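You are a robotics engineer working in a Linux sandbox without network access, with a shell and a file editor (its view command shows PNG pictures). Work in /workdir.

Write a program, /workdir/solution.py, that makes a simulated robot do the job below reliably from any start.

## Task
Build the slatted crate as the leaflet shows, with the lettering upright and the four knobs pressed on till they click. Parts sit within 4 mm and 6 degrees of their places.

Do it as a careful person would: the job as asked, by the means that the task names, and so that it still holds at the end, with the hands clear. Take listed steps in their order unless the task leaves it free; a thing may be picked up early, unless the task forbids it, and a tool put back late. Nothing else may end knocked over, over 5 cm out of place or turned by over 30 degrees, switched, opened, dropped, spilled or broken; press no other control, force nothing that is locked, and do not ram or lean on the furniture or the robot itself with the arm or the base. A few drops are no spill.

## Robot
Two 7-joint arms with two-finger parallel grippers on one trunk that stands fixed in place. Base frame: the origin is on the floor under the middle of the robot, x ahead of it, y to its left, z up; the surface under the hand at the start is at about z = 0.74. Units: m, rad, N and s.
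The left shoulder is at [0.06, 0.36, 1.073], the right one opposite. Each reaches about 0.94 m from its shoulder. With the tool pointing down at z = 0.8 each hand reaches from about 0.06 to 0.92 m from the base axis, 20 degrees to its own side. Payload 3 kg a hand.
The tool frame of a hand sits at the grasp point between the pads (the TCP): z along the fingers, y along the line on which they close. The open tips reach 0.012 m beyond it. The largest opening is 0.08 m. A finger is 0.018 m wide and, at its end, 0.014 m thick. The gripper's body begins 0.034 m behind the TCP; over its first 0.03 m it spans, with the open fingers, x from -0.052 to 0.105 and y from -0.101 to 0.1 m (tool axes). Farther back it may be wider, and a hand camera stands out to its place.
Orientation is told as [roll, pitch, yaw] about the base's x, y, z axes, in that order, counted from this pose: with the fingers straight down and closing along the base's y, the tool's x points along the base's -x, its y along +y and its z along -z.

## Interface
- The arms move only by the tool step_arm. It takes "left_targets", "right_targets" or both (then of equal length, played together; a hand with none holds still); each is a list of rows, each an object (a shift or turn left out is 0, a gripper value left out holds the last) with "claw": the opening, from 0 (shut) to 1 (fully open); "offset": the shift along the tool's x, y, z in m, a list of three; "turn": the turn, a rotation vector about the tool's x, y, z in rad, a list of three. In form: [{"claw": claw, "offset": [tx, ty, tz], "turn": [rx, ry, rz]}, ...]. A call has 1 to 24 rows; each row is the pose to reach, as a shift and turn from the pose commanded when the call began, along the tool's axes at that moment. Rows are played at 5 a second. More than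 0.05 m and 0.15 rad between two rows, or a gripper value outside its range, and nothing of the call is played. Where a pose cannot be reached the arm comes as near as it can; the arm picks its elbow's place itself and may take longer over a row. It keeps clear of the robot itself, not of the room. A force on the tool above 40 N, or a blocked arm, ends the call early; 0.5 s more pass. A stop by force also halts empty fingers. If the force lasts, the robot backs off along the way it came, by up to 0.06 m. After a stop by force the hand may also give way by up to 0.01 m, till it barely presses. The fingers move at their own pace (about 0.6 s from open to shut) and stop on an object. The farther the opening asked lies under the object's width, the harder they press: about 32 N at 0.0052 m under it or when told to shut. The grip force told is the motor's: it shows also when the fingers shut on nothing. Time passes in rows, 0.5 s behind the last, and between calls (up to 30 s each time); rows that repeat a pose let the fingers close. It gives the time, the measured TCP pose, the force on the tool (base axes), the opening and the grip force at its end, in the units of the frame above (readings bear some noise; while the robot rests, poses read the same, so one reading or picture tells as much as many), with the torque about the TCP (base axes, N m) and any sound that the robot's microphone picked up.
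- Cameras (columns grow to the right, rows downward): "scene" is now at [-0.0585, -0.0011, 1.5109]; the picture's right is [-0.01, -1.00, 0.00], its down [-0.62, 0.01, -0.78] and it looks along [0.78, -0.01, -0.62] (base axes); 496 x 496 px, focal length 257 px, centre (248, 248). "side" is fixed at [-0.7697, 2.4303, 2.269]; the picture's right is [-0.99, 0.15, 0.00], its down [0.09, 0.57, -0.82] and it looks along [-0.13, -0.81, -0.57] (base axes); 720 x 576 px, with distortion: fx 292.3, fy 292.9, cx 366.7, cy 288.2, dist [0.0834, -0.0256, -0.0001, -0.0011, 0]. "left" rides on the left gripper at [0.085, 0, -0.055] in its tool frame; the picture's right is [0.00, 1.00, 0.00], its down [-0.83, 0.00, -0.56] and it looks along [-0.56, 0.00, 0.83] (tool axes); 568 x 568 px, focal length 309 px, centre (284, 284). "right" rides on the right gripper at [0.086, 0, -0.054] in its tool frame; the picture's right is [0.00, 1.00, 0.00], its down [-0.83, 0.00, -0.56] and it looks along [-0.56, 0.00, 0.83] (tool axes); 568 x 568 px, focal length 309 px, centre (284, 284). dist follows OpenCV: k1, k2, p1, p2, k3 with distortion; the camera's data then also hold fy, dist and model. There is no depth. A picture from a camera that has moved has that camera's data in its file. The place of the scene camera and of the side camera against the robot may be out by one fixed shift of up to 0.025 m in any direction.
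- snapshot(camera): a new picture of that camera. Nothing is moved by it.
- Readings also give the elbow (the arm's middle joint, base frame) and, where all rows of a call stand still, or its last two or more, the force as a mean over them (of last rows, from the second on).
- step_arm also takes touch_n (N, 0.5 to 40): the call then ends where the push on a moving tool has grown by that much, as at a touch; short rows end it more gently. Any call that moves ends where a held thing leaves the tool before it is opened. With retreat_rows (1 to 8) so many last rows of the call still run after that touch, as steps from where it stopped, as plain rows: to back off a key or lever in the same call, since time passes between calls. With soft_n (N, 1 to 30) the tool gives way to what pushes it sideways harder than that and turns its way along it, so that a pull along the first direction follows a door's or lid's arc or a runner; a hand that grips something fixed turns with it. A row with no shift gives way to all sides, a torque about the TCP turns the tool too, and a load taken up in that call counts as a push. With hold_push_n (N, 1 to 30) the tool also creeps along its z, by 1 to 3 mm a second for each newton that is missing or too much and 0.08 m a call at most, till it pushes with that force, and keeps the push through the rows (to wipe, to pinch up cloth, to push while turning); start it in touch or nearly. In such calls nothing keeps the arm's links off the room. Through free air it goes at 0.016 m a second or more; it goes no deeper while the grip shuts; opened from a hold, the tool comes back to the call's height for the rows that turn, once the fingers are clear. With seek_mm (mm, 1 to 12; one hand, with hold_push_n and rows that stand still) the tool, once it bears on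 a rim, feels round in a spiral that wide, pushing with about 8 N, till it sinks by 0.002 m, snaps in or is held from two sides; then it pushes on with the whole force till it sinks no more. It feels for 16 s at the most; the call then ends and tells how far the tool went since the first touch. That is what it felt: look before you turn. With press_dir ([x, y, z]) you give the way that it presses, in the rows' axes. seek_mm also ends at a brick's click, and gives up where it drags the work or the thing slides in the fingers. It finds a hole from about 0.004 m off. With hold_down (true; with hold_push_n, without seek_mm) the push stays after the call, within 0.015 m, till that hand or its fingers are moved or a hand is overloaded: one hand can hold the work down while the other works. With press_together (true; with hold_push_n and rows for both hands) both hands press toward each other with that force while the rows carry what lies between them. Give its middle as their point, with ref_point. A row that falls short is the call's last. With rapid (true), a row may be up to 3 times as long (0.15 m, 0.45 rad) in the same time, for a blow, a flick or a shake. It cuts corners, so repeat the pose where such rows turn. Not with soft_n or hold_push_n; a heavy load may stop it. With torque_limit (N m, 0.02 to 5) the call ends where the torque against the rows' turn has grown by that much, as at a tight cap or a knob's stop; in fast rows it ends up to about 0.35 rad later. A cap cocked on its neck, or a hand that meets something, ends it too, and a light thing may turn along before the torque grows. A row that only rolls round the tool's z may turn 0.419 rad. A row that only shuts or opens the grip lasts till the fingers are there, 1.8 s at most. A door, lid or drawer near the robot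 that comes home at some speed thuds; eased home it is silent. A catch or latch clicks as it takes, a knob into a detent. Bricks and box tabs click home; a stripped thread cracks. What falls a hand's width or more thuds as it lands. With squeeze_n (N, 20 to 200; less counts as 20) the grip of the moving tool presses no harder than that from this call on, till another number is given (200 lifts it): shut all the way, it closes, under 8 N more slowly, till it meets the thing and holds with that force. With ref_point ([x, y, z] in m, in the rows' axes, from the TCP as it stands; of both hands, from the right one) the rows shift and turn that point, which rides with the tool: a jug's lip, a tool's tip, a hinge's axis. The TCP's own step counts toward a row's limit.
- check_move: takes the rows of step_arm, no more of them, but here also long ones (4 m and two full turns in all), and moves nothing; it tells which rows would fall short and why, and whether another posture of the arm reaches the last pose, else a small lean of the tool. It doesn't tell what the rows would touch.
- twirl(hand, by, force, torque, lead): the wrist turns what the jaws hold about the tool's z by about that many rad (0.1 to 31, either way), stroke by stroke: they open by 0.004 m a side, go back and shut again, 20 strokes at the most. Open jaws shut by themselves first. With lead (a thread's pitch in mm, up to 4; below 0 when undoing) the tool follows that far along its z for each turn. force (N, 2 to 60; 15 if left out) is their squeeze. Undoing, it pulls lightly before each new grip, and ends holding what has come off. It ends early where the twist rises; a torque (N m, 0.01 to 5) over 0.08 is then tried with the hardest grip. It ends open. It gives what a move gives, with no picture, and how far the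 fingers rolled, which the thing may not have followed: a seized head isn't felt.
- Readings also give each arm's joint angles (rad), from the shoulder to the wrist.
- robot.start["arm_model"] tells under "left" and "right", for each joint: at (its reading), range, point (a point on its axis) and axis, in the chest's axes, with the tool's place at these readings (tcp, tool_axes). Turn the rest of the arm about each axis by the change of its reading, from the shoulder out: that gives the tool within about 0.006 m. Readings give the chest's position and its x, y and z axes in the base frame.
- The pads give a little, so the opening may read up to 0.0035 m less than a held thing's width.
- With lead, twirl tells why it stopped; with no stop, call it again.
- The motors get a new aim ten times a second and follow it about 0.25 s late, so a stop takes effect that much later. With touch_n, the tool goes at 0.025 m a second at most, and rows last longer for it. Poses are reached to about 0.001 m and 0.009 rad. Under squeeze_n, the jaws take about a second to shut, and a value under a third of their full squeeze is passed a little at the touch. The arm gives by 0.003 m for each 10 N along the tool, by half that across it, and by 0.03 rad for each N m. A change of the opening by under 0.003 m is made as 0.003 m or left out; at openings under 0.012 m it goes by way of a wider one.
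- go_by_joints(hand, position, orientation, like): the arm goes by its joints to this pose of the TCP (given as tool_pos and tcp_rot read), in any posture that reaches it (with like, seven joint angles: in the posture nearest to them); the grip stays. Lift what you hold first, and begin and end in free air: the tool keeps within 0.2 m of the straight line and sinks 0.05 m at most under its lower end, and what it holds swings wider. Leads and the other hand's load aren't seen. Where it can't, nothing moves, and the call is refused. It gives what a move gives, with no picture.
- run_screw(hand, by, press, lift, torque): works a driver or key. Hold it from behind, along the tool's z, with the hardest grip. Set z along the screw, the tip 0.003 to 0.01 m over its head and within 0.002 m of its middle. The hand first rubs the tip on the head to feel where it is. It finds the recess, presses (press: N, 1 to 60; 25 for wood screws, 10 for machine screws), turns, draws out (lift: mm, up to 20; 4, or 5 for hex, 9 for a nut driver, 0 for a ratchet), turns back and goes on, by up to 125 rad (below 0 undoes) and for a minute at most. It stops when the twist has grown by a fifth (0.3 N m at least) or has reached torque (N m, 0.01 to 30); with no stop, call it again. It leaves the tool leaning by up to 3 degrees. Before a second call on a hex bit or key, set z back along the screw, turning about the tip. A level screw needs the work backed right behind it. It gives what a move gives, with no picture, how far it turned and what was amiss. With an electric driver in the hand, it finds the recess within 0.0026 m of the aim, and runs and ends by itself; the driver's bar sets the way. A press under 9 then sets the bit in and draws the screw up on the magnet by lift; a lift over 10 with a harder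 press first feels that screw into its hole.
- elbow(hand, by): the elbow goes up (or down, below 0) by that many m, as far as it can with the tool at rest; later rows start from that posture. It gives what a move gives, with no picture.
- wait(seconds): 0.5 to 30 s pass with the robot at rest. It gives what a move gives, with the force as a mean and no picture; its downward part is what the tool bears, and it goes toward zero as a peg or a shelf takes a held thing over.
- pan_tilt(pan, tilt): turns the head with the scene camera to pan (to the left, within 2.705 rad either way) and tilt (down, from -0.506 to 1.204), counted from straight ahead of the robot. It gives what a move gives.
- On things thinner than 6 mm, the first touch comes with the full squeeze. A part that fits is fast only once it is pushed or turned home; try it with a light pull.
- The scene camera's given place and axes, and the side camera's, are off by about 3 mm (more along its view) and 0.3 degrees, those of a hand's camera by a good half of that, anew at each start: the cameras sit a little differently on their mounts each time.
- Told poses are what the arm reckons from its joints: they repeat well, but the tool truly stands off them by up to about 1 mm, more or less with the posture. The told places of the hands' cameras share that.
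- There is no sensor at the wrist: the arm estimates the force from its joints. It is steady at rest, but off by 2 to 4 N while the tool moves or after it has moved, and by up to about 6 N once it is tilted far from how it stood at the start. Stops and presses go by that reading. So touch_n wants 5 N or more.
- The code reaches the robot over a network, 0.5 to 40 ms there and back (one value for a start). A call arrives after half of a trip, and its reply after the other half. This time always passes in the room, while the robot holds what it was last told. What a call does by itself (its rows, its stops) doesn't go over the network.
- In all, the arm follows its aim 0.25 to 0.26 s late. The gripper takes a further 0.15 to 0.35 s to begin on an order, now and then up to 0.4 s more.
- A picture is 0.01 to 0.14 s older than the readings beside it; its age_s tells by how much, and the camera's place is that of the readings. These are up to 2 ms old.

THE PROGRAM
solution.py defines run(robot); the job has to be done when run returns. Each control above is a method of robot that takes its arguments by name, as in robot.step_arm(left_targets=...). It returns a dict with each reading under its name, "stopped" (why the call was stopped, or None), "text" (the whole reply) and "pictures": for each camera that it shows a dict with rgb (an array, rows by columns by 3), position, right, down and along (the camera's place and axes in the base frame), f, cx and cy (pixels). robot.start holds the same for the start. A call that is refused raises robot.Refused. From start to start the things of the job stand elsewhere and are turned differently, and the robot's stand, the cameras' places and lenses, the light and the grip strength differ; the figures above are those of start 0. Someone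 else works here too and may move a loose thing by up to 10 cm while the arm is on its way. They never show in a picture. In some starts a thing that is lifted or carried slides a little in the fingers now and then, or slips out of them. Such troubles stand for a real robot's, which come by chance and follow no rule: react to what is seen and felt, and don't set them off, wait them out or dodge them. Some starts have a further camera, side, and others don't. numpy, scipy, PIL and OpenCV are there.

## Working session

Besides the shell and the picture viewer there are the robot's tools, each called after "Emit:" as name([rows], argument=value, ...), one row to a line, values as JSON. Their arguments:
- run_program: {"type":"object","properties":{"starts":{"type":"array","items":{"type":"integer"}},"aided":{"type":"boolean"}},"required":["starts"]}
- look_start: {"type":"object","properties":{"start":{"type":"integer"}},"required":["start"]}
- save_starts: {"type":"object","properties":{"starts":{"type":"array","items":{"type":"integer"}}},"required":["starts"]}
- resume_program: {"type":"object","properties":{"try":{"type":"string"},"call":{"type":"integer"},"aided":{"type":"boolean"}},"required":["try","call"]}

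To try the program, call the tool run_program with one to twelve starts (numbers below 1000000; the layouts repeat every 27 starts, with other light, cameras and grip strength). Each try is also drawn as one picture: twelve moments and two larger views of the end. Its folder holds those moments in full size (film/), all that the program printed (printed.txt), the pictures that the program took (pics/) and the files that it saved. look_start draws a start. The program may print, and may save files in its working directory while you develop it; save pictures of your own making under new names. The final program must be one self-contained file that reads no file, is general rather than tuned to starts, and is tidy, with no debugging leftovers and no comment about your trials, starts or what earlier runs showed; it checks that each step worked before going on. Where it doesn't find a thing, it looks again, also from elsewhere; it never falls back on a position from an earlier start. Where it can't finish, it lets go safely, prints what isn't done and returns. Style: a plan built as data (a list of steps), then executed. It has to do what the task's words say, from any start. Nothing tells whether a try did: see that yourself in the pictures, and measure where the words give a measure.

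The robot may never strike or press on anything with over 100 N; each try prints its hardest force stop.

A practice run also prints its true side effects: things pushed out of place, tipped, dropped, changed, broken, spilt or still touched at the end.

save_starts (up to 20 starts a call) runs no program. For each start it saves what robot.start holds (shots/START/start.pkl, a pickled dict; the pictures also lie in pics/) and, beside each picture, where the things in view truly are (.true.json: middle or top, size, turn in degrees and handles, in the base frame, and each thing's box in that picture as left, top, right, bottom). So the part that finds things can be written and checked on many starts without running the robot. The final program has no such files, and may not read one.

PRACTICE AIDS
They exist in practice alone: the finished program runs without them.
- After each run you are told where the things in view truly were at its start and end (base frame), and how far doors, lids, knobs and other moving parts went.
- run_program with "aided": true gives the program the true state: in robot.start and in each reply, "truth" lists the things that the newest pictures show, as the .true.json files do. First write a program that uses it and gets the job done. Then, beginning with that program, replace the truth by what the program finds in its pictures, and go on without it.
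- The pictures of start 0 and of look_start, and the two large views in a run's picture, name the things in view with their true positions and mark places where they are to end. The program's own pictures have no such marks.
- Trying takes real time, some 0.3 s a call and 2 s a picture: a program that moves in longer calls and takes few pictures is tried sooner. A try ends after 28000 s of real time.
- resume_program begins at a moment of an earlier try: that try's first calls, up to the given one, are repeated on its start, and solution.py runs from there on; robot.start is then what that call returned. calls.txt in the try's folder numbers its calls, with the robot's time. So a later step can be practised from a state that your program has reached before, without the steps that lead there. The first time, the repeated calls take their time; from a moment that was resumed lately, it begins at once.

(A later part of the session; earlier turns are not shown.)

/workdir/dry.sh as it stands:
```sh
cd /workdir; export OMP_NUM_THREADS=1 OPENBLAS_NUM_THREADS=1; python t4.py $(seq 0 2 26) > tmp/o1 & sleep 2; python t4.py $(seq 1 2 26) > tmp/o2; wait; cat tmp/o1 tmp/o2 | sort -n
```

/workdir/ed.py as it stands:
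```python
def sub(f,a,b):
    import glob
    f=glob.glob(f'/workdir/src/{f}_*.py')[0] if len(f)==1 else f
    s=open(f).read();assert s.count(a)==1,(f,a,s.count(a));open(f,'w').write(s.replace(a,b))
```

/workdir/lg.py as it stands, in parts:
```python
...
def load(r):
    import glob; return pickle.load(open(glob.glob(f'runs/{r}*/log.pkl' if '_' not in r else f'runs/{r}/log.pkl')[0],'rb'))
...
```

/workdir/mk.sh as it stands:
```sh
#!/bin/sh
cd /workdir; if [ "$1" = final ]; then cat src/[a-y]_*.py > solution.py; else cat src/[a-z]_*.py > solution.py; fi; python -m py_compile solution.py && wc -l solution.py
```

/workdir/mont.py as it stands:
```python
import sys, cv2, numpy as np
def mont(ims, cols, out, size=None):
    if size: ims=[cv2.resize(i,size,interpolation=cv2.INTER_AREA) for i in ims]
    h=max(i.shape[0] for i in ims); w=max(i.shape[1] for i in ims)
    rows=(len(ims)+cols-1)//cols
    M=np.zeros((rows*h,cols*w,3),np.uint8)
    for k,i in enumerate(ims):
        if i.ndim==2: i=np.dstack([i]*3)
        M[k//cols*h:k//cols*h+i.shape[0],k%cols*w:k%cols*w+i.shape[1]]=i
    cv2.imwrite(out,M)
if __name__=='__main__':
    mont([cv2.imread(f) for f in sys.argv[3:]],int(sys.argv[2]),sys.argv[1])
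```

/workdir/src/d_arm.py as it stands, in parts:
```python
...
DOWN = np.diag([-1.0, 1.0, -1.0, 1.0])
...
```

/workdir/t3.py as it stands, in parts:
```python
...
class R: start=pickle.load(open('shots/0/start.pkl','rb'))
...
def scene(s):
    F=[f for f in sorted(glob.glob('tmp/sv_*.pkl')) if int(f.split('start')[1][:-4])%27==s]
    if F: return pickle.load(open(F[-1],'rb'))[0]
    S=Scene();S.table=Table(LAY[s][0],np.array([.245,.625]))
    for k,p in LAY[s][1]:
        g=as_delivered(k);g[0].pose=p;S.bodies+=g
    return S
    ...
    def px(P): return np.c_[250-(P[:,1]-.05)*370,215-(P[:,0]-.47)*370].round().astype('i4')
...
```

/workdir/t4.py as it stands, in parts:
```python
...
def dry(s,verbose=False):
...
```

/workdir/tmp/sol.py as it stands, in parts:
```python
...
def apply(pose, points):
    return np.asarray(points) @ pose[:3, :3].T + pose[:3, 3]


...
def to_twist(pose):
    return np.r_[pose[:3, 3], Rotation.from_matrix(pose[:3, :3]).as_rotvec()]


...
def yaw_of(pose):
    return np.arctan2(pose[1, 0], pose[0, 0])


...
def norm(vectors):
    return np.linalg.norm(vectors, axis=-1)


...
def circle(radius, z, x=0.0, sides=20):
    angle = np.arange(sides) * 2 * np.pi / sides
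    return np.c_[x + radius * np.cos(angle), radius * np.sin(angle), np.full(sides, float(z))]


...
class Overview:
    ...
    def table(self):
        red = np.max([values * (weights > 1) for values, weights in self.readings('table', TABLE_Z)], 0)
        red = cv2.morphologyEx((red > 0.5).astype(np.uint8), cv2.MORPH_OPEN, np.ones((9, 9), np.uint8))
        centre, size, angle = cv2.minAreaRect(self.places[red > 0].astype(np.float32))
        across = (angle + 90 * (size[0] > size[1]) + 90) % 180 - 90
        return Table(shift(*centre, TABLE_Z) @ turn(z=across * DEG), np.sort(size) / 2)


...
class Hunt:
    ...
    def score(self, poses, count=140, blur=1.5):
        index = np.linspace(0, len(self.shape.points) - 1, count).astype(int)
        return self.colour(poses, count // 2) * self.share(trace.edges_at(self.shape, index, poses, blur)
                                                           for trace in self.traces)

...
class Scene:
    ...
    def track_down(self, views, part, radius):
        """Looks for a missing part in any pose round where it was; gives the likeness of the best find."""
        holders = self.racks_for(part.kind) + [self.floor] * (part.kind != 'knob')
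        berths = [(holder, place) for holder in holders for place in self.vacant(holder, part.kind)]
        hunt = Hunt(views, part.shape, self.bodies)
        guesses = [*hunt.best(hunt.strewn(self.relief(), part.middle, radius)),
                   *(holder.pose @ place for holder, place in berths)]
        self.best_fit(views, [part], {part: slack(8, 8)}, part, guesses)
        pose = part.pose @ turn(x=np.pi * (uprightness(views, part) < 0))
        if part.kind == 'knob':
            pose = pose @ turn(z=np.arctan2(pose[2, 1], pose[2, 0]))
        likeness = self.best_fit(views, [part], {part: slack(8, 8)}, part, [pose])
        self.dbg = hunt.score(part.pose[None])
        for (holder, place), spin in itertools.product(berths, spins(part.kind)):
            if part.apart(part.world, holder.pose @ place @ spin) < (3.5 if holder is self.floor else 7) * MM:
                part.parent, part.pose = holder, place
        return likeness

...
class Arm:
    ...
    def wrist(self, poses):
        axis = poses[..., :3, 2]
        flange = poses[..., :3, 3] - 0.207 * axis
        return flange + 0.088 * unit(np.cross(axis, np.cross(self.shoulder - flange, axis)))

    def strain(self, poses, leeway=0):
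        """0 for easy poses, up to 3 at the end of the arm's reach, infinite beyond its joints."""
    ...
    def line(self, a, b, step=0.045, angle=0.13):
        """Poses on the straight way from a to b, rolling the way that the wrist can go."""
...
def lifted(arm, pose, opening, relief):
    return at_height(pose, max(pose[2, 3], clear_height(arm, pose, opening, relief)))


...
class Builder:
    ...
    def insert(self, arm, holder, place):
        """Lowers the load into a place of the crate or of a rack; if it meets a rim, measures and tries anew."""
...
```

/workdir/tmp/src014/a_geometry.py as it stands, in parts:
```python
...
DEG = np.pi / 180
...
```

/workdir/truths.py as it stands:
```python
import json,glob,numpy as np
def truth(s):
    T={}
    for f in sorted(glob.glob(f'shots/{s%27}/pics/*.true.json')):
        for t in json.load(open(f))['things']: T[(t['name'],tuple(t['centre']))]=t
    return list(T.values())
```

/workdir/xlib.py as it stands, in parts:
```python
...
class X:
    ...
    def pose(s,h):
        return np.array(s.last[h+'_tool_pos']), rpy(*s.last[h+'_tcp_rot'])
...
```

```bash
cd /workdir && python - <<'E'
from ed import sub
sub('c',"        self.dbg = hunt.score(part.pose[None])\n","")
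sub('/workdir/t4.py',"S.dbg,","")
E
sh mk.sh; nproc; free -g; cat lg.py short.py; cat t3.py | head -50
```

```text
2026 solution.py
2
               total        used        free      shared  buff/cache   available
Mem:               3           0           3           0           0           3
Swap:              0           0           0
import pickle,sys,numpy as np
np.set_printoptions(precision=1,suppress=True,linewidth=200)
def load(r):
    import glob; return pickle.load(open(glob.glob(f'runs/{r}*/log.pkl' if '_' not in r else f'runs/{r}/log.pkl')[0],'rb'))
def short(n): return ''.join(w[0] for w in n.split())
if __name__=='__main__':
    L=load(sys.argv[1]);a,b=int(sys.argv[2]),int(sys.argv[3]);prev={}
    for i,(n,k,r) in enumerate(L):
        T=r.get('truth',[]);cur={(short(t['name']),tuple(t['centre']),t['yaw'],t['tilt']) for t in T}
        ch=[c for c in cur if c not in prev]; prev.update({c:1 for c in cur})
        if not a<=i<=b: continue
        if n=='snapshot': print(i,'snap',k['camera']);continue
        if 'refused' in r: print(i,r);continue
        h='left' if 'left_targets' in k else 'right'
        print(i,'%.0f'%r['t'],h[0],len(k.get(h+'_targets',[])),k.get('touch_n',''),np.array(r[h+'_tool_pos'])*1e3,'F',np.round(r[h+'_force']),'w%.1f'%(r[h+'_grip_width']*1e3),(r['stopped'] or '')[:int(sys.argv[4]) if len(sys.argv)>4 else 25],*['%s%s%d/%d'%(c[0],[round(x*1e3) for x in c[1]],c[2],c[3]) for c in ch[:3]],*[f'{x}={r[x]}' for x in r if 'sound' in x])
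import lg,sys
for r in sys.argv[1:]:
    L=lg.load(r);c=0
    for i,(n,k,rep) in enumerate(L):
        for l in rep.get('text','').split('\n'):
            if ('out of reach' in l or 'sound' in l or 'click' in l or 'thud' in l or 'microph' in l) and c<8: print(r,i,l[:230]);c+=1
from load import *
LAY=pickle.load(open('tmp/layouts.pkl','rb'))
class R: start=pickle.load(open('shots/0/start.pkl','rb'))
arms=[Arm(R,'left'),Arm(R,'right')]
def scene(s):
    F=[f for f in sorted(glob.glob('tmp/sv_*.pkl')) if int(f.split('start')[1][:-4])%27==s]
    if F: return pickle.load(open(F[-1],'rb'))[0]
    S=Scene();S.table=Table(LAY[s][0],np.array([.245,.625]))
    for k,p in LAY[s][1]:
        g=as_delivered(k);g[0].pose=p;S.bodies+=g
    return S
def d(a,b): return 'None' if b is None else '%d,%d,%d°'%(*((b-a)[:2,3]*1e3).round(),round(wrap(yaw_of(b)-yaw_of(a))/DEG))
def plot(S,old=()):
    im=np.full((230,500,3),255,'u1')
    def px(P): return np.c_[250-(P[:,1]-.05)*370,215-(P[:,0]-.47)*370].round().astype('i4')
    cv2.polylines(im,[px(apply(S.table.pose,oblong(-.245,.245,-.625,.625,0)))],True,(0,0,200))
    for b,p in old: cv2.polylines(im,[cv2.convexHull(px(apply(p,b.shape.corners)))],True,(220,200,180))
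    for b in S.bodies: cv2.polylines(im,[cv2.convexHull(px(apply(b.world,b.shape.corners)))],True,(0,130,0) if b.shape.colour=='green' else (0,0,0))
    return im
if __name__=='__main__':
  ims=[]
  for s in range(27):
    S=scene(s);t=time.time();f=S.all('floor')[0];old=[(b,b.pose) for b in S.bodies if b.parent is None]
    g=work_spot(S,arms);o=[d(f.pose,g)]
    if g is not None: f.pose=g
    for k in('post rack','long rack','short rack'):
        r=S.all(k)[0];g=rack_spot(S,arms,r,r.pose);o.append(d(r.pose,g));r.pose=g
        o.append(' '.join('%.1f'%(w.cost if w else 99) for w in [best_way(arms,p,[hand_pose(.6,.4*np.sign(r.pose[1,3]),.95)@DOWN@q for q in spins('knob')],S.relief([p]),99) for p in S.group(r)[1:]]))
    print(s,' | '.join(o),'t%.0f'%(time.time()-t));im=plot(S,old);cv2.putText(im,str(s),(5,20),0,.7,(255,0,0),2);ims.append(im)
  mont(ims,4,'tmp/a.png')
```

```bash
cd /workdir && time sh dry.sh
```

```text
0 >k >k >b [f -110,-60,7°] [s 0,-40,24°] k:r1.6/2.6 | 291 t11
1 [f -40,-110,15°] FAIL fit long plain slat 1: the right hand has no free way | 62 t4
2 b:l7.3/8.1 >b >k >k [f -80,-150,7°] [s -60,60,-30°] [s -32,24,-24°] - | 289 t10
3 >k [f -40,-80,0°] [s -60,0,45°] [s -40,0,24°] | 278 t10
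4 [f -70,-40,15°] [s -40,0,24°] sgs:l1.2/2.6 | 261 t9
5 [f -80,-10,7°] [s -16,0,-8°] | 259 t10
6 [f -20,-60,-30°] [s -40,0,15°] b:r7.3/10.1 >b k:r1.6/4.1 | 272 t9
7 b:r3.8/3.8 >b >k [f -90,-30,7°] [s -40,0,24°] - | 263 t10
8 >k [f -70,-40,7°] [s -24,32,24°] | 265 t10
9 >k >k [f -70,-30,15°] [s -16,24,-16°] rake(-18,1) - | 274 t12
10 [f -80,-30,22°] [s -20,80,45°] [s 0,40,24°] - | 237 t7
11 [f -60,-60,30°] [s -40,0,15°] | 257 t8
12 >k [f -50,-30,7°] [s -40,0,24°] rake(-18,2) | 277 t9
13 >b [f -70,-30,15°] [s -40,0,24°] k:r1.6/2.6 rake(0,0) FAIL fit knob 4: no knob is within reach | 252 t9
14 >k [f -110,0,7°] [s -40,-20,45°] [s -40,0,24°] | 273 t10
15 >k [f -30,-90,-60°] [s -40,0,24°] sgs:l1.2/3.2 b:r4.8/4.8 >b k:r1.6/2.6 | 279 t10
16 [f -40,-20,7°] [s -40,20,15°] | 255 t9
17 [f -60,10,15°] [s -24,-8,0°] | 262 t9
18 [f -40,-40,15°] [s -40,0,24°] sgs:l1.2/2.7 rake(6,-40) rake(6,-40) rake(6,-40) rake(2,-40) rake(-34,-21) b:r1.1/4.1 - | 270 t9
19 [f -90,-130,0°] [s -40,0,-24°] rake(16,-37) rake(16,-37) rake(16,-37) rake(-7,-39) rake(-37,-16) b:r3.9/6.3 >b k:r1.6/2.6 - | 278 t9
20 >k [f -90,-40,0°] [s -24,0,0°] rake(0,0) FAIL fit knob 4: no knob is within reach | 249 t9
21 [f -30,-50,7°] [s -24,16,0°] - | 240 t9
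22 b:r2.5/2.5 >b >k >k >k [f -50,-130,82°] [s -60,-40,60°] [s -40,0,24°] sgs:l1.3/2.4 sgs:l0.7/2.6 | 310 t11
23 b:r5.7/5.8 >b FAIL make room for the crate: the right hand has no free way | 11 t2
24 [f -30,-40,15°] [s -8,24,-8°] sgs:l1.2/2.5 rake(-39,7) rake(-39,7) rake(-18,3) | 283 t9
25 [f -40,-30,15°] [s -40,0,-8°] rake(10,-39) rake(10,-39) rake(-13,-38) rake(-32,-24) b:r5.9/8.7 >b | 298 t10
26 >b [f -100,-20,0°] [s -40,0,8°] | 266 t9
real	2m19.544s
user	4m14.855s
sys	0m1.275s
```

```bash
cd /workdir && cat > tmp/q.py <<'E'
import sys; sys.path.insert(0,'/workdir')
import t4,solution
from t4 import *
r0=solution.route
def route(arm,goal,opening,relief):
    try: return r0(arm,goal,opening,relief)
    except OutOfReach:
        np.set_printoptions(precision=3,suppress=True)
        for p in (arm.aim,goal):
            q=lifted(arm,p,opening,relief)
            print(arm.name,to_twist(p@DOWN),arm.strain(p,1),q[2,3],arm.strain(q,1),norm(arm.shoulder-arm.wrist(q)))
        L=np.array(arm.line(lifted(arm,arm.aim,opening,relief),lifted(arm,goal,opening,relief)));print(arm.strain(L,1))
        raise
solution.route=route
dry(int(sys.argv[1]),True)
E
python tmp/q.py 1 2>&1 | grep -v '^   ' ; python tmp/q.py 23 2>&1 | grep -v '^   '
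```

```text
Traceback (most recent call last):
  File "/workdir/t4.py", line 47, in dry
  File "/workdir/tmp/sol.py", line 1922, in fit_part
  File "/workdir/tmp/sol.py", line 1922, in <genexpr>
  File "/workdir/tmp/sol.py", line 1863, in fetch
  File "/workdir/tmp/sol.py", line 1647, in pick_up
  File "/workdir/t4.py", line 27, in h
  File "/workdir/tmp/sol.py", line 1638, in take_hold
  File "/workdir/tmp/sol.py", line 1624, in hover
  File "/workdir/tmp/sol.py", line 1524, in travel
  File "/workdir/tmp/sol.py", line 1521, in park
  File "/workdir/tmp/sol.py", line 1509, in fly
  File "/workdir/tmp/sol.py", line 1276, in route
sol.OutOfReach: the right hand has no free way
1 p:r0.0/0.0 >floor [f -40,-110,15°] p:r0.0/0.2 p:r0.0/0.0 >floor p:r0.0/0.0 >floor p:r0.6/1.0 >floor lps:l0.8/1.9 FAIL fit long plain slat 1: the right hand has no free way | 62 t4
Traceback (most recent call last):
  File "/workdir/t4.py", line 47, in dry
  File "/workdir/tmp/sol.py", line 1898, in make_room
  File "/workdir/tmp/sol.py", line 1893, in take_next
  File "/workdir/tmp/sol.py", line 1849, in pick_for
  File "/workdir/tmp/sol.py", line 1647, in pick_up
  File "/workdir/t4.py", line 27, in h
  File "/workdir/tmp/sol.py", line 1638, in take_hold
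  File "/workdir/tmp/sol.py", line 1624, in hover
  File "/workdir/tmp/sol.py", line 1524, in travel
  File "/workdir/tmp/sol.py", line 1521, in park
  File "/workdir/tmp/sol.py", line 1509, in fly
  File "/workdir/tmp/sol.py", line 1276, in route
sol.OutOfReach: the right hand has no free way
23 b:r5.7/5.8 >b k:l0.0/0.0 FAIL make room for the crate: the right hand has no free way | 11 t2
```

```bash
cd /workdir && cat load.py | head -20; sed -i 's/import t4,solution/import t4,sol as solution/' tmp/q.py; python tmp/q.py 1 2>&1 | grep -v '^  ' ; python tmp/q.py 23 2>&1 | grep -v '^  '
```

```text
import glob,pickle,sys,types,time
src=''.join(open(f).read() for f in sorted(glob.glob('/workdir/src/[a-y]_*.py')))
open('/workdir/tmp/sol.py','w').write(src); sys.path.insert(0,'/workdir/tmp')
from sol import *
import sol
from mont import mont
from truths import truth
np.set_printoptions(precision=2,suppress=True,linewidth=200)
def old_views(path):
    mounts={h:Frame(NOMINAL_MOUNT.copy()) for h in('left','right')}; V=[]
    for l in pickle.load(open(path+'/log.pkl','rb')):
        h=l['cam'];p=l['pic']
        if h not in mounts: continue
        C=np.eye(4);C[:3,:3]=Rotation.from_matrix(np.c_[p['right'],p['down'],p['along']]).as_matrix()
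        T=C@inv(NOMINAL_MOUNT);T[:3,3]=l['state'][h+'_tool_pos']
        v=View(p,Frame(T),mounts[h],hand_bodies(Frame(T),l['state'][h+'_grip_width'])[:3]);v.h=h;V.append(v)
    return V,mounts
def draw(v,bodies,blockers=(),k=2,crop=False):
    im=cv2.resize(np.clip(v.image[:,:,::-1]*1.3,0,255).astype('u1'),None,fx=k,fy=k,interpolation=cv2.INTER_CUBIC); A=[]
    for b in bodies:
Traceback (most recent call last):
sol.OutOfReach: the right hand has no free way
right [ 0.677  0.127  0.878  0.479  0.019 -3.024] 0.16230643045088566 0.8781938292375683 0.16230643045088566 0.6484636293195982
right [ 0.66 -0.5   1.02  0.    0.    0.5 ] 0.0 1.952 inf 1.2076023478458147
[0.146 0.131 0.116 0.102 0.089 0.077 0.066 0.055 0.046 0.037 0.029 0.297 3.016   inf   inf   inf   inf   inf   inf   inf   inf   inf   inf   inf   inf   inf   inf   inf]
1 p:r0.0/0.0 >floor [f -40,-110,15°] p:r0.0/0.2 p:r0.0/0.0 >floor p:r0.0/0.0 >floor p:r0.6/1.0 >floor lps:l0.8/1.9 FAIL fit long plain slat 1: the right hand has no free way | 62 t4
Traceback (most recent call last):
sol.OutOfReach: the right hand has no free way
right [ 0.723 -0.41   0.778  0.247 -0.247  1.557] 0.0273131194328291 0.7781938053957098 0.0273131194328291 0.5923964009541478
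right [ 0.66 -0.5   1.02  0.    0.    0.5 ] 0.0 1.978 inf 1.2310367299649205
[0.021 0.016 0.012 0.008 0.005 0.003 0.001 0.    0.    0.    0.062 2.9     inf   inf   inf   inf   inf   inf   inf   inf   inf   inf   inf   inf   inf   inf   inf]
23 b:r5.7/5.8 >b k:l0.0/0.0 FAIL make room for the crate: the right hand has no free way | 11 t2
```

```bash
cd /workdir && python - <<'E'
from t3 import *
for s in range(27):
    S=scene(s);print(s,S.table.pose[:2,3],'%.0f'%(yaw_of(S.table.pose)/DEG),S.table.half,end=' | ')
E
ls shots shots/1/pics runs; cat mont.py
```

```text
0 [0.75 0.07] 0 [0.24 0.62] | 1 [0.75 0.15] 0 [0.24 0.63] | 2 [0.75 0.12] 1 [0.24 0.62] | 3 [0.74 0.11] 0 [0.24 0.62] | 4 [0.74 0.05] -0 [0.24 0.62] | 5 [0.75 0.06] 1 [0.24 0.62] | 6 [0.74 0.05] 0 [0.24 0.62] | 7 [0.75 0.04] 1 [0.24 0.62] | 8 [0.75 0.05] 0 [0.24 0.63] | 9 [0.73 0.05] -0 [0.24 0.62] | 10 [0.78 0.  ] 1 [0.24 0.62] | 11 [0.74 0.06] 0 [0.24 0.62] | 12 [ 0.75 -0.  ] 0 [0.24 0.62] | 13 [0.75 0.06] 1 [0.24 0.62] | 14 [ 0.78 -0.  ] 0 [0.24 0.62] | 15 [0.75 0.06] 0 [0.24 0.62] | 16 [ 0.73 -0.  ] 0 [0.24 0.62] | 17 [0.75 0.06] 0 [0.24 0.62] | 18 [0.73 0.05] 0 [0.24 0.62] | 19 [0.75 0.1 ] -0 [0.24 0.62] | 20 [0.76 0.06] 0 [0.24 0.62] | 21 [0.73 0.06] -0 [0.24 0.62] | 22 [0.79 0.09] 1 [0.24 0.62] | 23 [0.75 0.16] 0 [0.24 0.62] | 24 [0.73 0.06] 0 [0.24 0.62] | 25 [0.73 0.05] 0 [0.24 0.62] | 26 [ 0.75 -0.  ] 0 [0.24 0.62] | runs:
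003_start0
004_start0
005_start0
006_start24
007_start0
008_start1
008_start2
008_start3
008_start4
008_start5
008_start6
009_start24
010_start19
010_start22
010_start23
010_start24
010_start6
010_start8
011_start5
011_start8
012_start5
012_start8
013_start5
013_start8
014_start0
014_start1
014_start4
014_start5
015_start0
015_start4
015_start7

shots:
0
1
10
11
12
13
14
15
16
17
18
19
2
20
21
22
23
24
25
26
27
28
3
4
5
54
6
7
8
9

shots/1/pics:
000_left.json
000_left.png
000_left.true.json
000_right.json
000_right.png
000_right.true.json
000_scene.json
000_scene.png
000_scene.true.json
000_side.json
000_side.png
000_side.true.json
import sys, cv2, numpy as np
def mont(ims, cols, out, size=None):
    if size: ims=[cv2.resize(i,size,interpolation=cv2.INTER_AREA) for i in ims]
    h=max(i.shape[0] for i in ims); w=max(i.shape[1] for i in ims)
    rows=(len(ims)+cols-1)//cols
    M=np.zeros((rows*h,cols*w,3),np.uint8)
    for k,i in enumerate(ims):
        if i.ndim==2: i=np.dstack([i]*3)
        M[k//cols*h:k//cols*h+i.shape[0],k%cols*w:k%cols*w+i.shape[1]]=i
    cv2.imwrite(out,M)
if __name__=='__main__':
    mont([cv2.imread(f) for f in sys.argv[3:]],int(sys.argv[2]),sys.argv[1])
```

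```bash
cd /workdir && python - <<'E'
from mont import *
import os
I=[cv2.imread(f'shots/{s}/pics/000_scene.png')[60:400] for s in (1,23,2,3,10,12)]
mont(I,3,'tmp/a.png')
E
```

```text
(no output)
```

View /workdir/tmp/a.png

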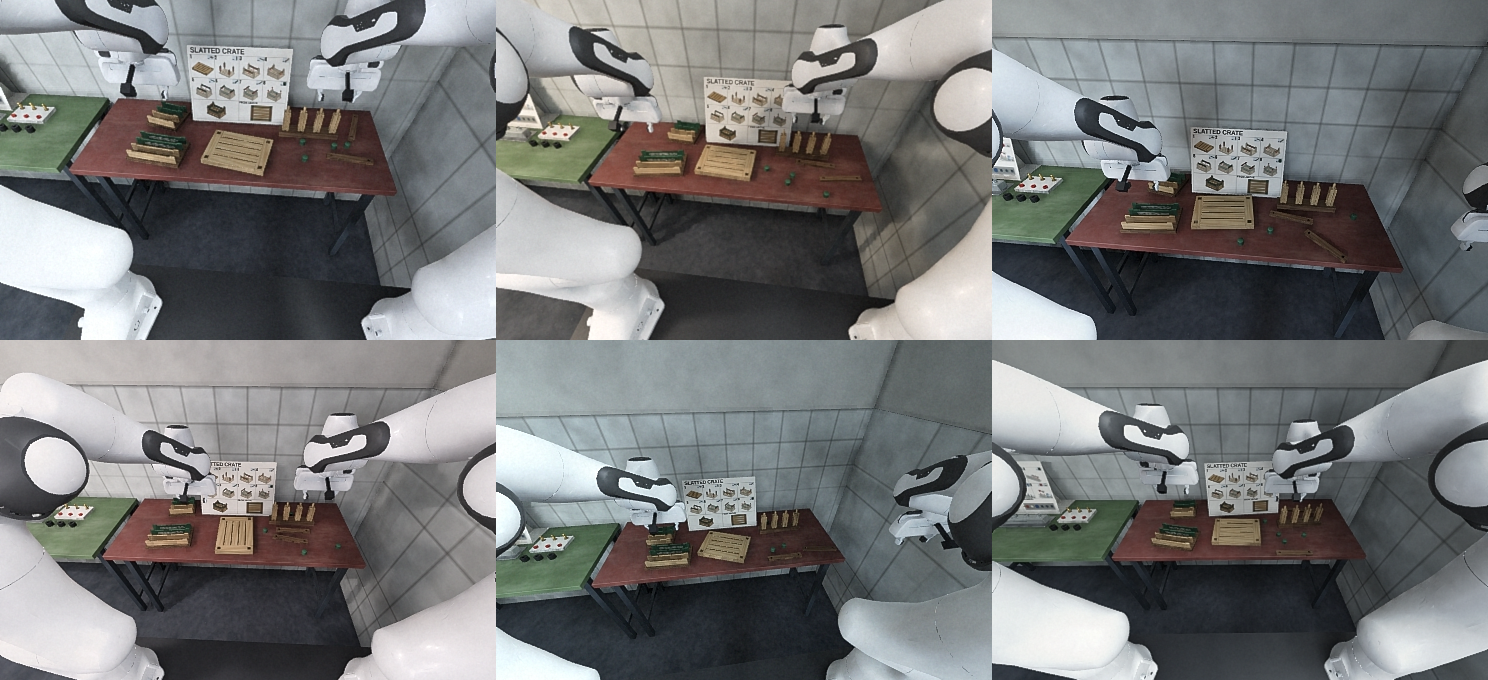

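```bash
cd /workdir && python - <<'E'
from t3 import *
for s,px in((1,(383,265)),(23,(880-496,280)),(2,(1420-992,315)),(12,(1360-992,640-340))):
    st=pickle.load(open(f'shots/{s}/start.pkl','rb'));p=st['pictures']['scene']
    r=np.array(p['along'])+np.array(p['right'])*(px[0]-p['cx'])/p['f']+np.array(p['down'])*(px[1]+60-p['cy'])/p['f'];P=p['position']-r*p['position'][2]/r[2]
    print(s,P,scene(s).table.pose[1,3]-.625-P[1])
for s in range(27):
    st=pickle.load(open(f'shots/{s}/start.pkl','rb'));print(s,np.round(st['right_tool_pos'],2),'%.2f'%(scene(s).table.pose[1,3]-.625-st['right_tool_pos'][1]),end=' ')
E
```

```text
1 [ 0.56 -0.75  0.  ] 0.2718341518783981
23 [ 0.53 -0.79  0.  ] 0.3247408979085127
2 [ 0.76 -0.99  0.  ] 0.4823827571228979
12 [ 0.35 -0.85  0.  ] 0.22231593435051422
0 [ 0.5  -0.19  0.99] -0.36 1 [ 0.64 -0.2   1.02] -0.28 2 [ 0.41 -0.59  0.99] 0.09 3 [ 0.59 -0.24  1.06] -0.27 4 [ 0.62 -0.19  1.06] -0.38 5 [ 0.64 -0.25  1.  ] -0.32 6 [ 0.64 -0.18  1.05] -0.39 7 [ 0.59 -0.31  1.04] -0.27 8 [ 0.49 -0.17  1.09] -0.41 9 [ 0.53 -0.23  1.07] -0.35 10 [ 0.36 -0.65  1.05] 0.03 11 [ 0.52 -0.24  1.04] -0.32 12 [ 0.57 -0.19  1.04] -0.43 13 [ 0.57 -0.27  1.09] -0.29 14 [ 0.55 -0.21  1.09] -0.41 15 [ 0.51 -0.15  1.05] -0.41 16 [ 0.49 -0.18  1.03] -0.45 17 [ 0.61 -0.29  1.08] -0.27 18 [ 0.37 -0.64  1.01] 0.07 19 [ 0.41 -0.6   1.06] 0.07 20 [ 0.52 -0.19  1.09] -0.37 21 [ 0.52 -0.14  1.03] -0.42 22 [ 0.66 -0.24  1.02] -0.29 23 [ 0.66 -0.13  1.02] -0.33 24 [ 0.39 -0.62  1.  ] 0.06 25 [ 0.56 -0.2   1.08] -0.38 26 [ 0.57 -0.26  1.09] -0.37 
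```

```bash
cd /workdir && python - <<'E'
from t3 import *
I=[]
for s in (1,23,10,12):
    st=pickle.load(open(f'shots/{s}/start.pkl','rb'));p=st['pictures']['scene'];T=scene(s).table.pose
    im=cv2.resize(np.clip(p['rgb'][:,:,::-1]*1.5,0,255).astype('u1'),None,fx=2,fy=2)
    def px(P):
        d=apply(T,P)-p['position'];return (np.array([d@p['right'],d@p['down']])/(d@p['along'])*p['f']+[p['cx'],p['cy']])*2
    for w,c in((.15,(0,0,255)),(.25,(0,255,0))):
        for a,b in(([.265,-.625-w,0],[.265,-.625-w,.9]),([.2,-.625-w,-.74],[-.6,-.625-w,-.74])):
            for t in np.linspace(0,1,12): cv2.circle(im,px(np.array(a)*t+np.array(b)*(1-t)).astype(int),2,c,-1)
    I.append(im[50:800,640:])
mont(I,4,'tmp/a.png')
E
```

```text
(no output)
```

View /workdir/tmp/a.png

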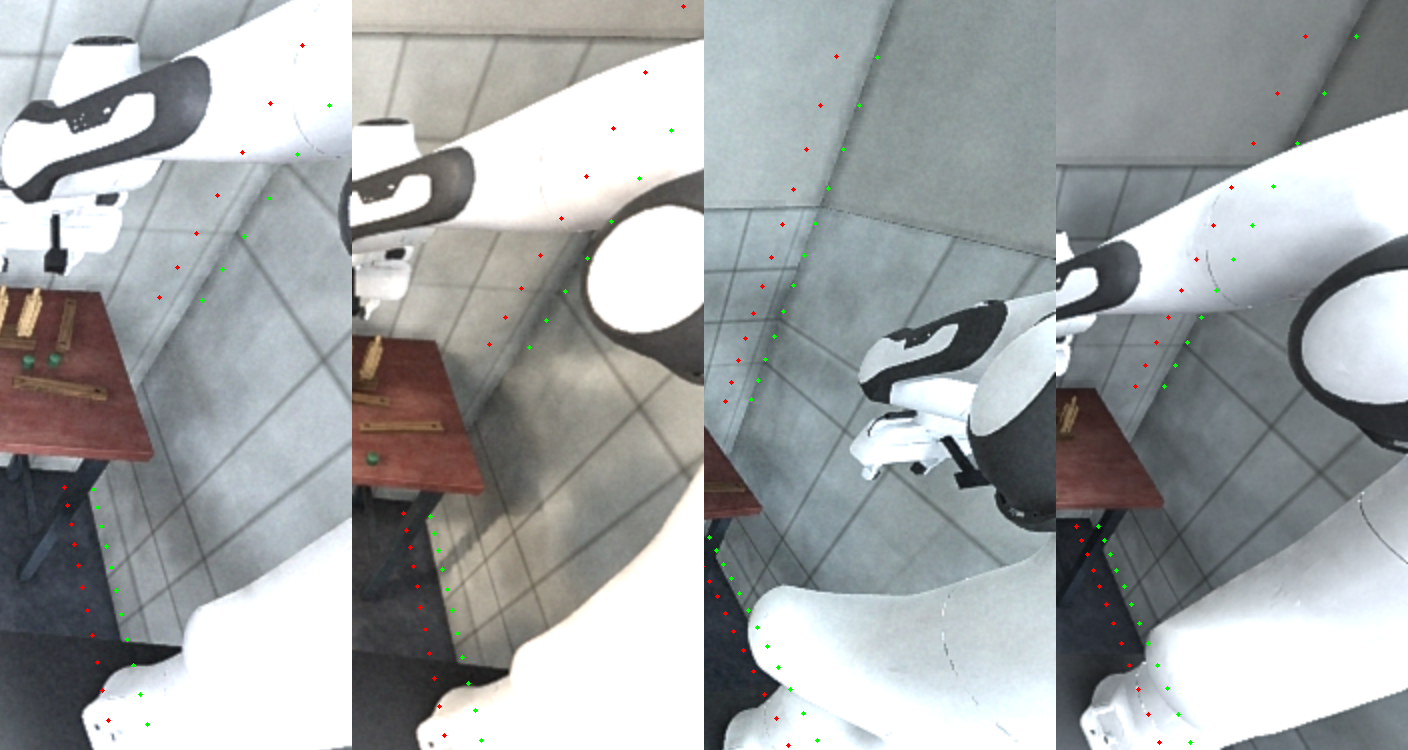

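```bash
cd /workdir && python - <<'E'
from ed import sub
sub('c',"(0.02, 0.13)","(0.02, 0.19)")
import lg,numpy as np
for r in ('014_start1','014_start5','015_start7'):
    L=lg.load(r);print(r,min(x[2]['right_elbow'][1] for x in L if 'right_elbow' in x[2]))
E
sh mk.sh; python t4.py 1 23
```

```text
014_start1 -0.397
014_start5 -0.4099
015_start7 -0.3971
2026 solution.py
1 [f -40,-110,15°] [s -40,20,0°] sgs:l0.8/3.1 k:r1.6/2.6 | 263 t10
23 b:r5.7/5.8 >b >k [f -70,-120,7°] [s -60,60,60°] [s -24,32,24°] FAIL fit short green slat 2: there is no hold by which to slide the short rack | 187 t8
```

Emit:
run_program(starts=[32,40,47])

```text
start 32: the program ran to its end; ended at 1009 s after 442 calls; force stops 0; side effects: none; picture: runs/016_start32/film.png
truly, at the start (base frame, m): slatted crate floor middle [0.705, 0.079, 0.752], turned -91.0 degrees; corner post middle [0.757, -0.18, 0.81], turned -96.0 degrees; corner post middle [0.75, -0.246, 0.81], turned -96.0 degrees; corner post middle [0.743, -0.312, 0.81], turned -96.0 degrees; corner post middle [0.736, -0.377, 0.81], turned -96.0 degrees; long plain slat middle [0.566, 0.339, 0.766], turned -93.0 degrees; long plain slat middle [0.604, 0.337, 0.766], turned -93.0 degrees; long green slat middle [0.642, 0.335, 0.766], turned -93.0 degrees; long green slat middle [0.68, 0.333, 0.766], turned -93.0 degrees; short plain slat middle [0.743, 0.388, 0.766], turned -91.0 degrees; short plain slat middle [0.781, 0.387, 0.766], turned -91.0 degrees; short green slat middle [0.819, 0.387, 0.766], turned -91.0 degrees; short green slat middle [0.857, 0.386, 0.766], turned -91.0 degrees; carrying bar middle [0.662, -0.273, 0.746], turned -89.0 degrees; carrying bar middle [0.617, -0.18, 0.746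], turned 90.0 degrees; post knob middle [0.691, -0.089, 0.75], turned -88.0 degrees
truly, at the end (base frame, m): slatted crate floor middle [0.633, 0.069, 0.752], turned -85.0 degrees; corner post middle [0.569, -0.045, 0.81], turned -85.0 degrees; corner post middle [0.715, -0.033, 0.81], turned -85.0 degrees; corner post middle [0.551, 0.17, 0.81], turned -85.0 degrees; corner post middle [0.697, 0.183, 0.81], turned 5.0 degrees; long plain slat middle [0.561, 0.063, 0.786], turned -85.0 degrees; long plain slat middle [0.706, 0.076, 0.786], turned -85.0 degrees; long green slat middle [0.681, 0.332, 0.766], turned -93.0 degrees; long green slat middle [0.706, 0.075, 0.83], turned -85.0 degrees; short plain slat middle [0.642, -0.039, 0.786], turned 5.0 degrees; short plain slat middle [0.625, 0.177, 0.786], turned 5.0 degrees; short green slat middle [0.803, 0.385, 0.766], turned -98.0 degrees; short green slat middle [0.841, 0.379, 0.766], turned -98.0 degrees; carrying bar middle [0.662, -0.273, 0.746], turned -89.0 degrees; carrying bar middle [0.617, -0.18, 0.746], turned 90.0 degrees; post knob middle [0.691, -0.089, 0.75], turned -88.0 degrees
fit long green slat 1: the long green slat is not seen in its place
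fit long green slat 1: the long green slat does not go into its place
fit long green slat 1: the long green slat does not go into its place
fit long green slat 1: the long green slat does not go into its place
fit long green slat 1: the long green slat does not go into its place
fit long green slat 1: the long green slat has shifted in the fingers
Not done: fit long green slat 1, fit long green slat 2, fit short green slat 1, fit short green slat 2, fit bar 1, fit bar 2, fit knob 1, fit knob 2, fit knob 3, fit knob 4

start 40: the program ran to its end; ended at 785 s after 378 calls; force stops 1, the hardest at 42 N; side effects: none; picture: runs/016_start40/film.png
truly, at the start (base frame, m): slatted crate floor middle [0.715, 0.019, 0.752], turned -92.0 degrees; corner post middle [0.79, -0.215, 0.81], turned -87.0 degrees; corner post middle [0.794, -0.281, 0.81], turned -87.0 degrees; corner post middle [0.797, -0.347, 0.81], turned -87.0 degrees; corner post middle [0.801, -0.413, 0.81], turned -87.0 degrees; long plain slat middle [0.581, 0.353, 0.766], turned -96.0 degrees; long plain slat middle [0.619, 0.35, 0.766], turned -96.0 degrees; long green slat middle [0.657, 0.346, 0.766], turned -96.0 degrees; long green slat middle [0.695, 0.342, 0.766], turned -96.0 degrees; short plain slat middle [0.815, 0.364, 0.766], turned -74.0 degrees; short plain slat middle [0.852, 0.375, 0.766], turned -74.0 degrees; short green slat middle [0.888, 0.386, 0.766], turned -74.0 degrees; short green slat middle [0.925, 0.397, 0.766], turned -74.0 degrees; carrying bar middle [0.536, 0.009, 0.746], turned -84.0 degrees; carrying bar middle [0.681, -0.239, 0.746], turned -109.0 degrees; post knob middle [0.581, -0.312, 0.75], turned -64.0 degrees
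truly, at the end (base frame, m): slatted crate floor middle [0.65, -0.001, 0.752], turned -73.0 degrees; corner post middle [0.613, -0.126, 0.81], turned -73.0 degrees; corner post middle [0.549, 0.08, 0.81], turned -72.0 degrees; corner post middle [0.752, -0.082, 0.81], turned -73.0 degrees; corner post middle [0.688, 0.123, 0.81], turned -73.0 degrees; long plain slat middle [0.581, -0.024, 0.786], turned -73.0 degrees; long plain slat middle [0.72, 0.021, 0.786], turned -72.0 degrees; long green slat middle [0.581, -0.024, 0.83], turned -73.0 degrees; long green slat middle [0.72, 0.02, 0.83], turned -73.0 degrees; short plain slat middle [0.683, -0.105, 0.786], turned -163.0 degrees; short plain slat middle [0.618, 0.102, 0.786], turned 17.0 degrees; short green slat middle [0.683, -0.105, 0.83], turned 17.0 degrees; short green slat middle [0.619, 0.101, 0.83], turned 17.0 degrees; carrying bar middle [0.618, 0.102, 0.859], turned 17.0 degrees; carrying bar middle [0.683, -0.104, 0.859], turned -163.0 degrees; post knob middle [0.752, -0.082, 0.876], turned -45.0 degrees
fit knob 4: no knob is within reach
fit knob 4: no knob is within reach
fit knob 4: no knob is within reach
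fit knob 4: no knob is within reach
fit knob 4: no knob is within reach
fit knob 4: no knob is within reach
Not done: fit knob 4

start 47: the program ran to its end; ended at 744 s after 366 calls; force stops 1, the hardest at 43 N; side effects: none; picture: runs/016_start47/film.png
truly, at the start (base frame, m): slatted crate floor middle [0.713, 0.023, 0.752], turned -89.0 degrees; corner post middle [0.796, -0.166, 0.81], turned -90.0 degrees; corner post middle [0.796, -0.232, 0.81], turned -90.0 degrees; corner post middle [0.796, -0.298, 0.81], turned -90.0 degrees; corner post middle [0.796, -0.364, 0.81], turned -90.0 degrees; long plain slat middle [0.568, 0.37, 0.766], turned -83.0 degrees; long plain slat middle [0.606, 0.375, 0.766], turned -83.0 degrees; long green slat middle [0.643, 0.38, 0.766], turned -83.0 degrees; long green slat middle [0.681, 0.385, 0.766], turned -83.0 degrees; short plain slat middle [0.756, 0.343, 0.766], turned -76.0 degrees; short plain slat middle [0.793, 0.353, 0.766], turned -76.0 degrees; short green slat middle [0.829, 0.362, 0.766], turned -76.0 degrees; short green slat middle [0.866, 0.371, 0.766], turned -76.0 degrees; carrying bar middle [0.656, -0.444, 0.746], turned 166.0 degrees; carrying bar middle [0.708, -0.262, 0.746], turned 81.0 degrees; post knob middle [0.615, -0.251, 0.75], turned 135.0 degrees
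truly, at the end (base frame, m): slatted crate floor middle [0.636, -0.024, 0.752], turned -82.0 degrees; corner post middle [0.694, 0.092, 0.81], turned 7.0 degrees; corner post middle [0.579, -0.141, 0.81], turned -82.0 degrees; corner post middle [0.55, 0.073, 0.81], turned -83.0 degrees; corner post middle [0.724, -0.121, 0.81], turned 8.0 degrees; long plain slat middle [0.709, -0.014, 0.786], turned -82.0 degrees; long plain slat middle [0.564, -0.034, 0.786], turned 98.0 degrees; long green slat middle [0.564, -0.034, 0.83], turned -82.0 degrees; long green slat middle [0.708, -0.014, 0.83], turned -82.0 degrees; short plain slat middle [0.651, -0.132, 0.786], turned -172.0 degrees; short plain slat middle [0.622, 0.083, 0.786], turned 8.0 degrees; short green slat middle [0.651, -0.132, 0.83], turned -172.0 degrees; short green slat middle [0.622, 0.083, 0.83], turned 8.0 degrees; carrying bar middle [0.622, 0.082, 0.859], turned -172.0 degrees; carrying bar middle [0.651, -0.131, 0.859], turned 8.0 degrees; post knob middle [0.724, -0.121, 0.876], turned 110.0 degrees
fit knob 4: no knob is within reach
fit knob 4: no knob is within reach
fit knob 4: no knob is within reach
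fit knob 4: no knob is within reach
fit knob 4: no knob is within reach
fit knob 4: no knob is within reach
Not done: fit knob 4
```

View /workdir/runs/016_start40/film.png

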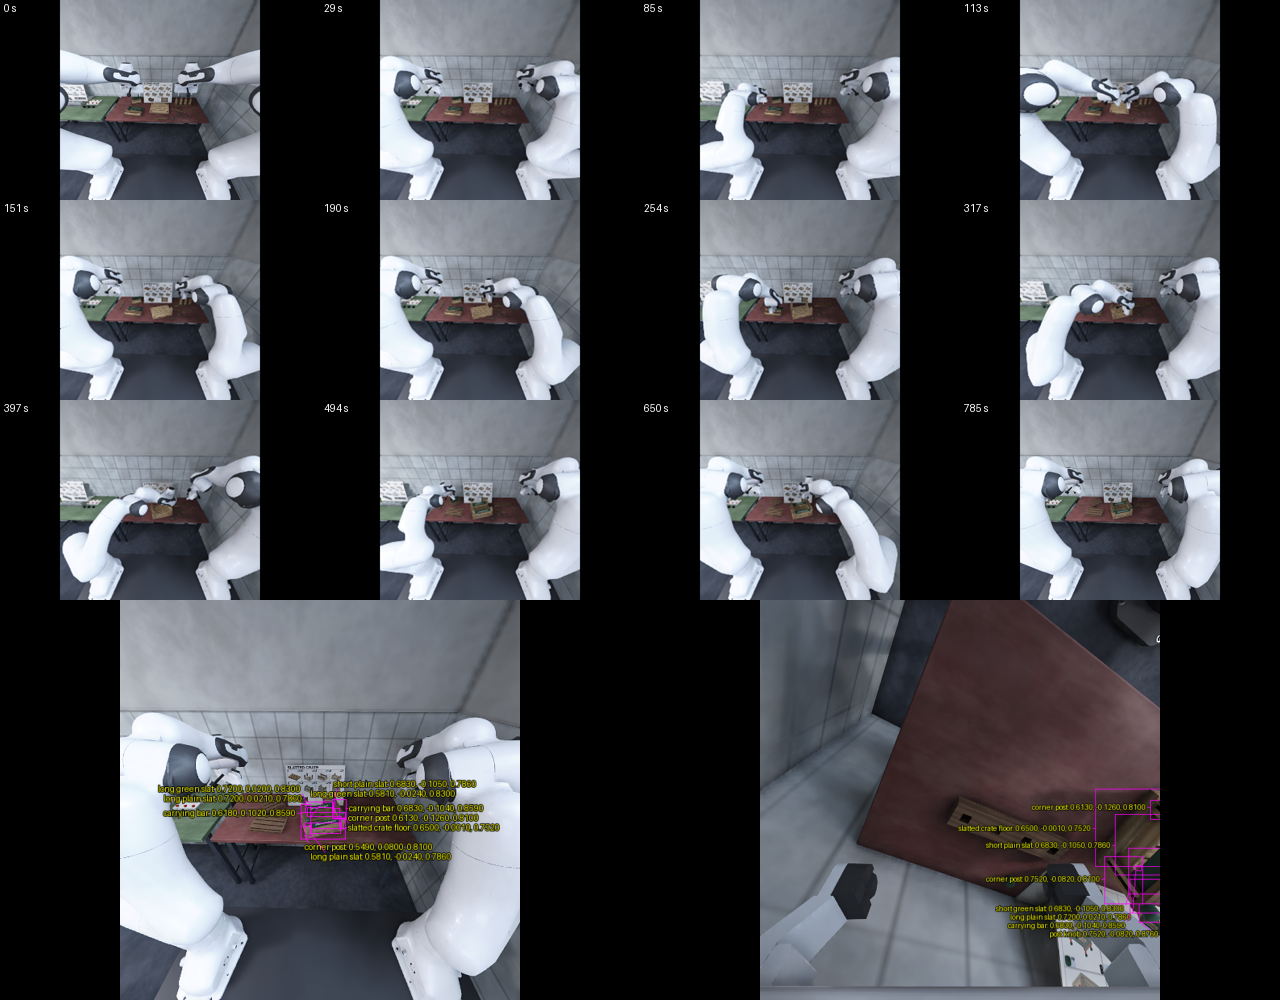

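```bash
cd /workdir && cat rp.py t6.py; tail -n +17 load.py; ls runs/016_start32 runs/016_start32/film
```

```text
from load import *
import lg,os,traceback
class End(BaseException): pass
class Replay:
    class Refused(Exception): pass
    def __init__(s,r,stop=None):
        s.L=lg.load(r);s.start=s.L[0][2];s.i=0;s.stop=stop
        s.pics=sorted(f for f in glob.glob(f'runs/{r}/pics/*.png') if not os.path.basename(f).startswith('000'));s.k=0
    def __getattr__(s,name):
        def call(**k):
            s.i+=1
            if s.i>=len(s.L) or (s.stop and s.i>s.stop): raise End('end of log')
            n,a,r=s.L[s.i]
            if n!=name or [x for x in a if 'targets' in x]!=[x for x in k if 'targets' in x] or a.get('camera')!=k.get('camera'): raise End(f'diverged at {s.i}: {n} {list(a)} vs {name} {list(k)}')
            if 'refused' in r: raise s.Refused(r['refused'])
            if n=='snapshot':
                r=dict(r);c=k['camera'];r['pictures']={c:dict(r['pictures'][c],rgb=cv2.imread(s.pics[s.k])[:,:,::-1])};s.k+=1
            return r
        return call
    def truth(s):
        for j in range(min(s.i,len(s.L)-1),-1,-1):
            if s.L[j][2].get('truth'): return s.L[j][2]['truth']
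        return []
    def err(s,b):
        c=[t for t in s.truth() if b.kind in t['name'] and (b.kind=='knob')==('knob' in t['name'])]
        if not c: return None
        t=min(c,key=lambda t:norm(b.middle-t['centre']));return (b.middle-t['centre'])*1e3
def replay(r,stop=None):
    R=Replay(r,stop);G.R=R
    init=Builder.__init__
    def i2(self,robot): init(self,robot);G.B=self
    Builder.__init__=i2
    sv=Builder.survey
    def cached(self):
        f=f'tmp/sv_{r}.pkl'
        if not os.path.exists(f):
            sv(self);pickle.dump((self.scene,self.homes,self.spot,[a.mount.pose for a in self.arms],R.i),open(f,'wb'));return
        self.look_around(self.arms);self.scene,self.homes,self.spot,m,i=pickle.load(open(f,'rb'));assert i==R.i
        for a,p in zip(self.arms,m): a.mount.pose=p
    Builder.survey=cached
    try: run(R)
    except End as e: print(e)
    Builder.__init__=init;Builder.survey=sv
class G: pass
from rp import *
cf=Scene.confirm;ims=[]
def confirm(S,V,root):
    r=cf(S,V,root);g=S.group(root);bl=S.bodies
    print(G.R.i,root.kind,r,'L%.2f'%S.likeness(V,g),'e',*['%.2f'%edge_support([v],g,bl) for v in V],'c',*['%.2f'%(colour_support(V,b,bl) or -1) for b in g],G.R.err(g[-1]))
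    if str(G.R.i) in sys.argv[2:]: ims.extend(draw(v,g+[a.load for a in G.B.arms if a.load],bl) for v in V)
    return r
Scene.confirm=confirm
ml=Builder.measure_load
def m(B,arm,h,V):
    ml(B,arm,h,V);t=to_twist(arm.grip.pose);print(G.R.i,'  load',t[:3]*1e3,t[3:]/DEG,'L%.2f'%B.scene.likeness(V,[arm.load]),G.R.err(arm.load),h and G.R.err(h))
    if not h and str(G.R.i) in sys.argv[2:]: ims.extend(draw(v,[arm.load],B.scene.bodies) for v in V)
Builder.measure_load=m
replay(sys.argv[1],max(map(int,sys.argv[2:]),default=None))
if ims: mont(ims,2,'tmp/a.png',(760,760))
    return V,mounts
def draw(v,bodies,blockers=(),k=2,crop=False):
    im=cv2.resize(np.clip(v.image[:,:,::-1]*1.3,0,255).astype('u1'),None,fx=k,fy=k,interpolation=cv2.INTER_CUBIC); A=[]
    for b in bodies:
        i=v.visible_edges(b,list(dict.fromkeys([*bodies,*blockers])))
        if not len(i): continue
        P,m,_,w,c=match_edges(v,b,i,1)
        for q,mm,cc in zip(v.project(P)[0],m,c):
            A.append(q); cv2.circle(im,tuple(np.round(((q+.5)*k-.5)*16).astype(int)),12,(0,255,0) if abs(mm)<1 and cc>0.02 else (0,0,255),-1,cv2.LINE_AA,4)
    if crop and A:
        A=np.array(A)*k;lo=np.maximum(A.min(0)-30,0).astype(int);hi=(A.max(0)+30).astype(int);im=im[lo[1]:hi[1],lo[0]:hi[0]]
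    return np.ascontiguousarray(im[::-1,::-1])
runs/016_start32:
calls.txt
film
film.png
log.pkl
pics
printed.txt
solution.py

runs/016_start32/film:
00_0s.png
01_29s.png
02_92s.png
03_121s.png
04_177s.png
05_222s.png
06_320s.png
07_401s.png
08_580s.png
09_724s.png
10_949s.png
11_1009s.png
```

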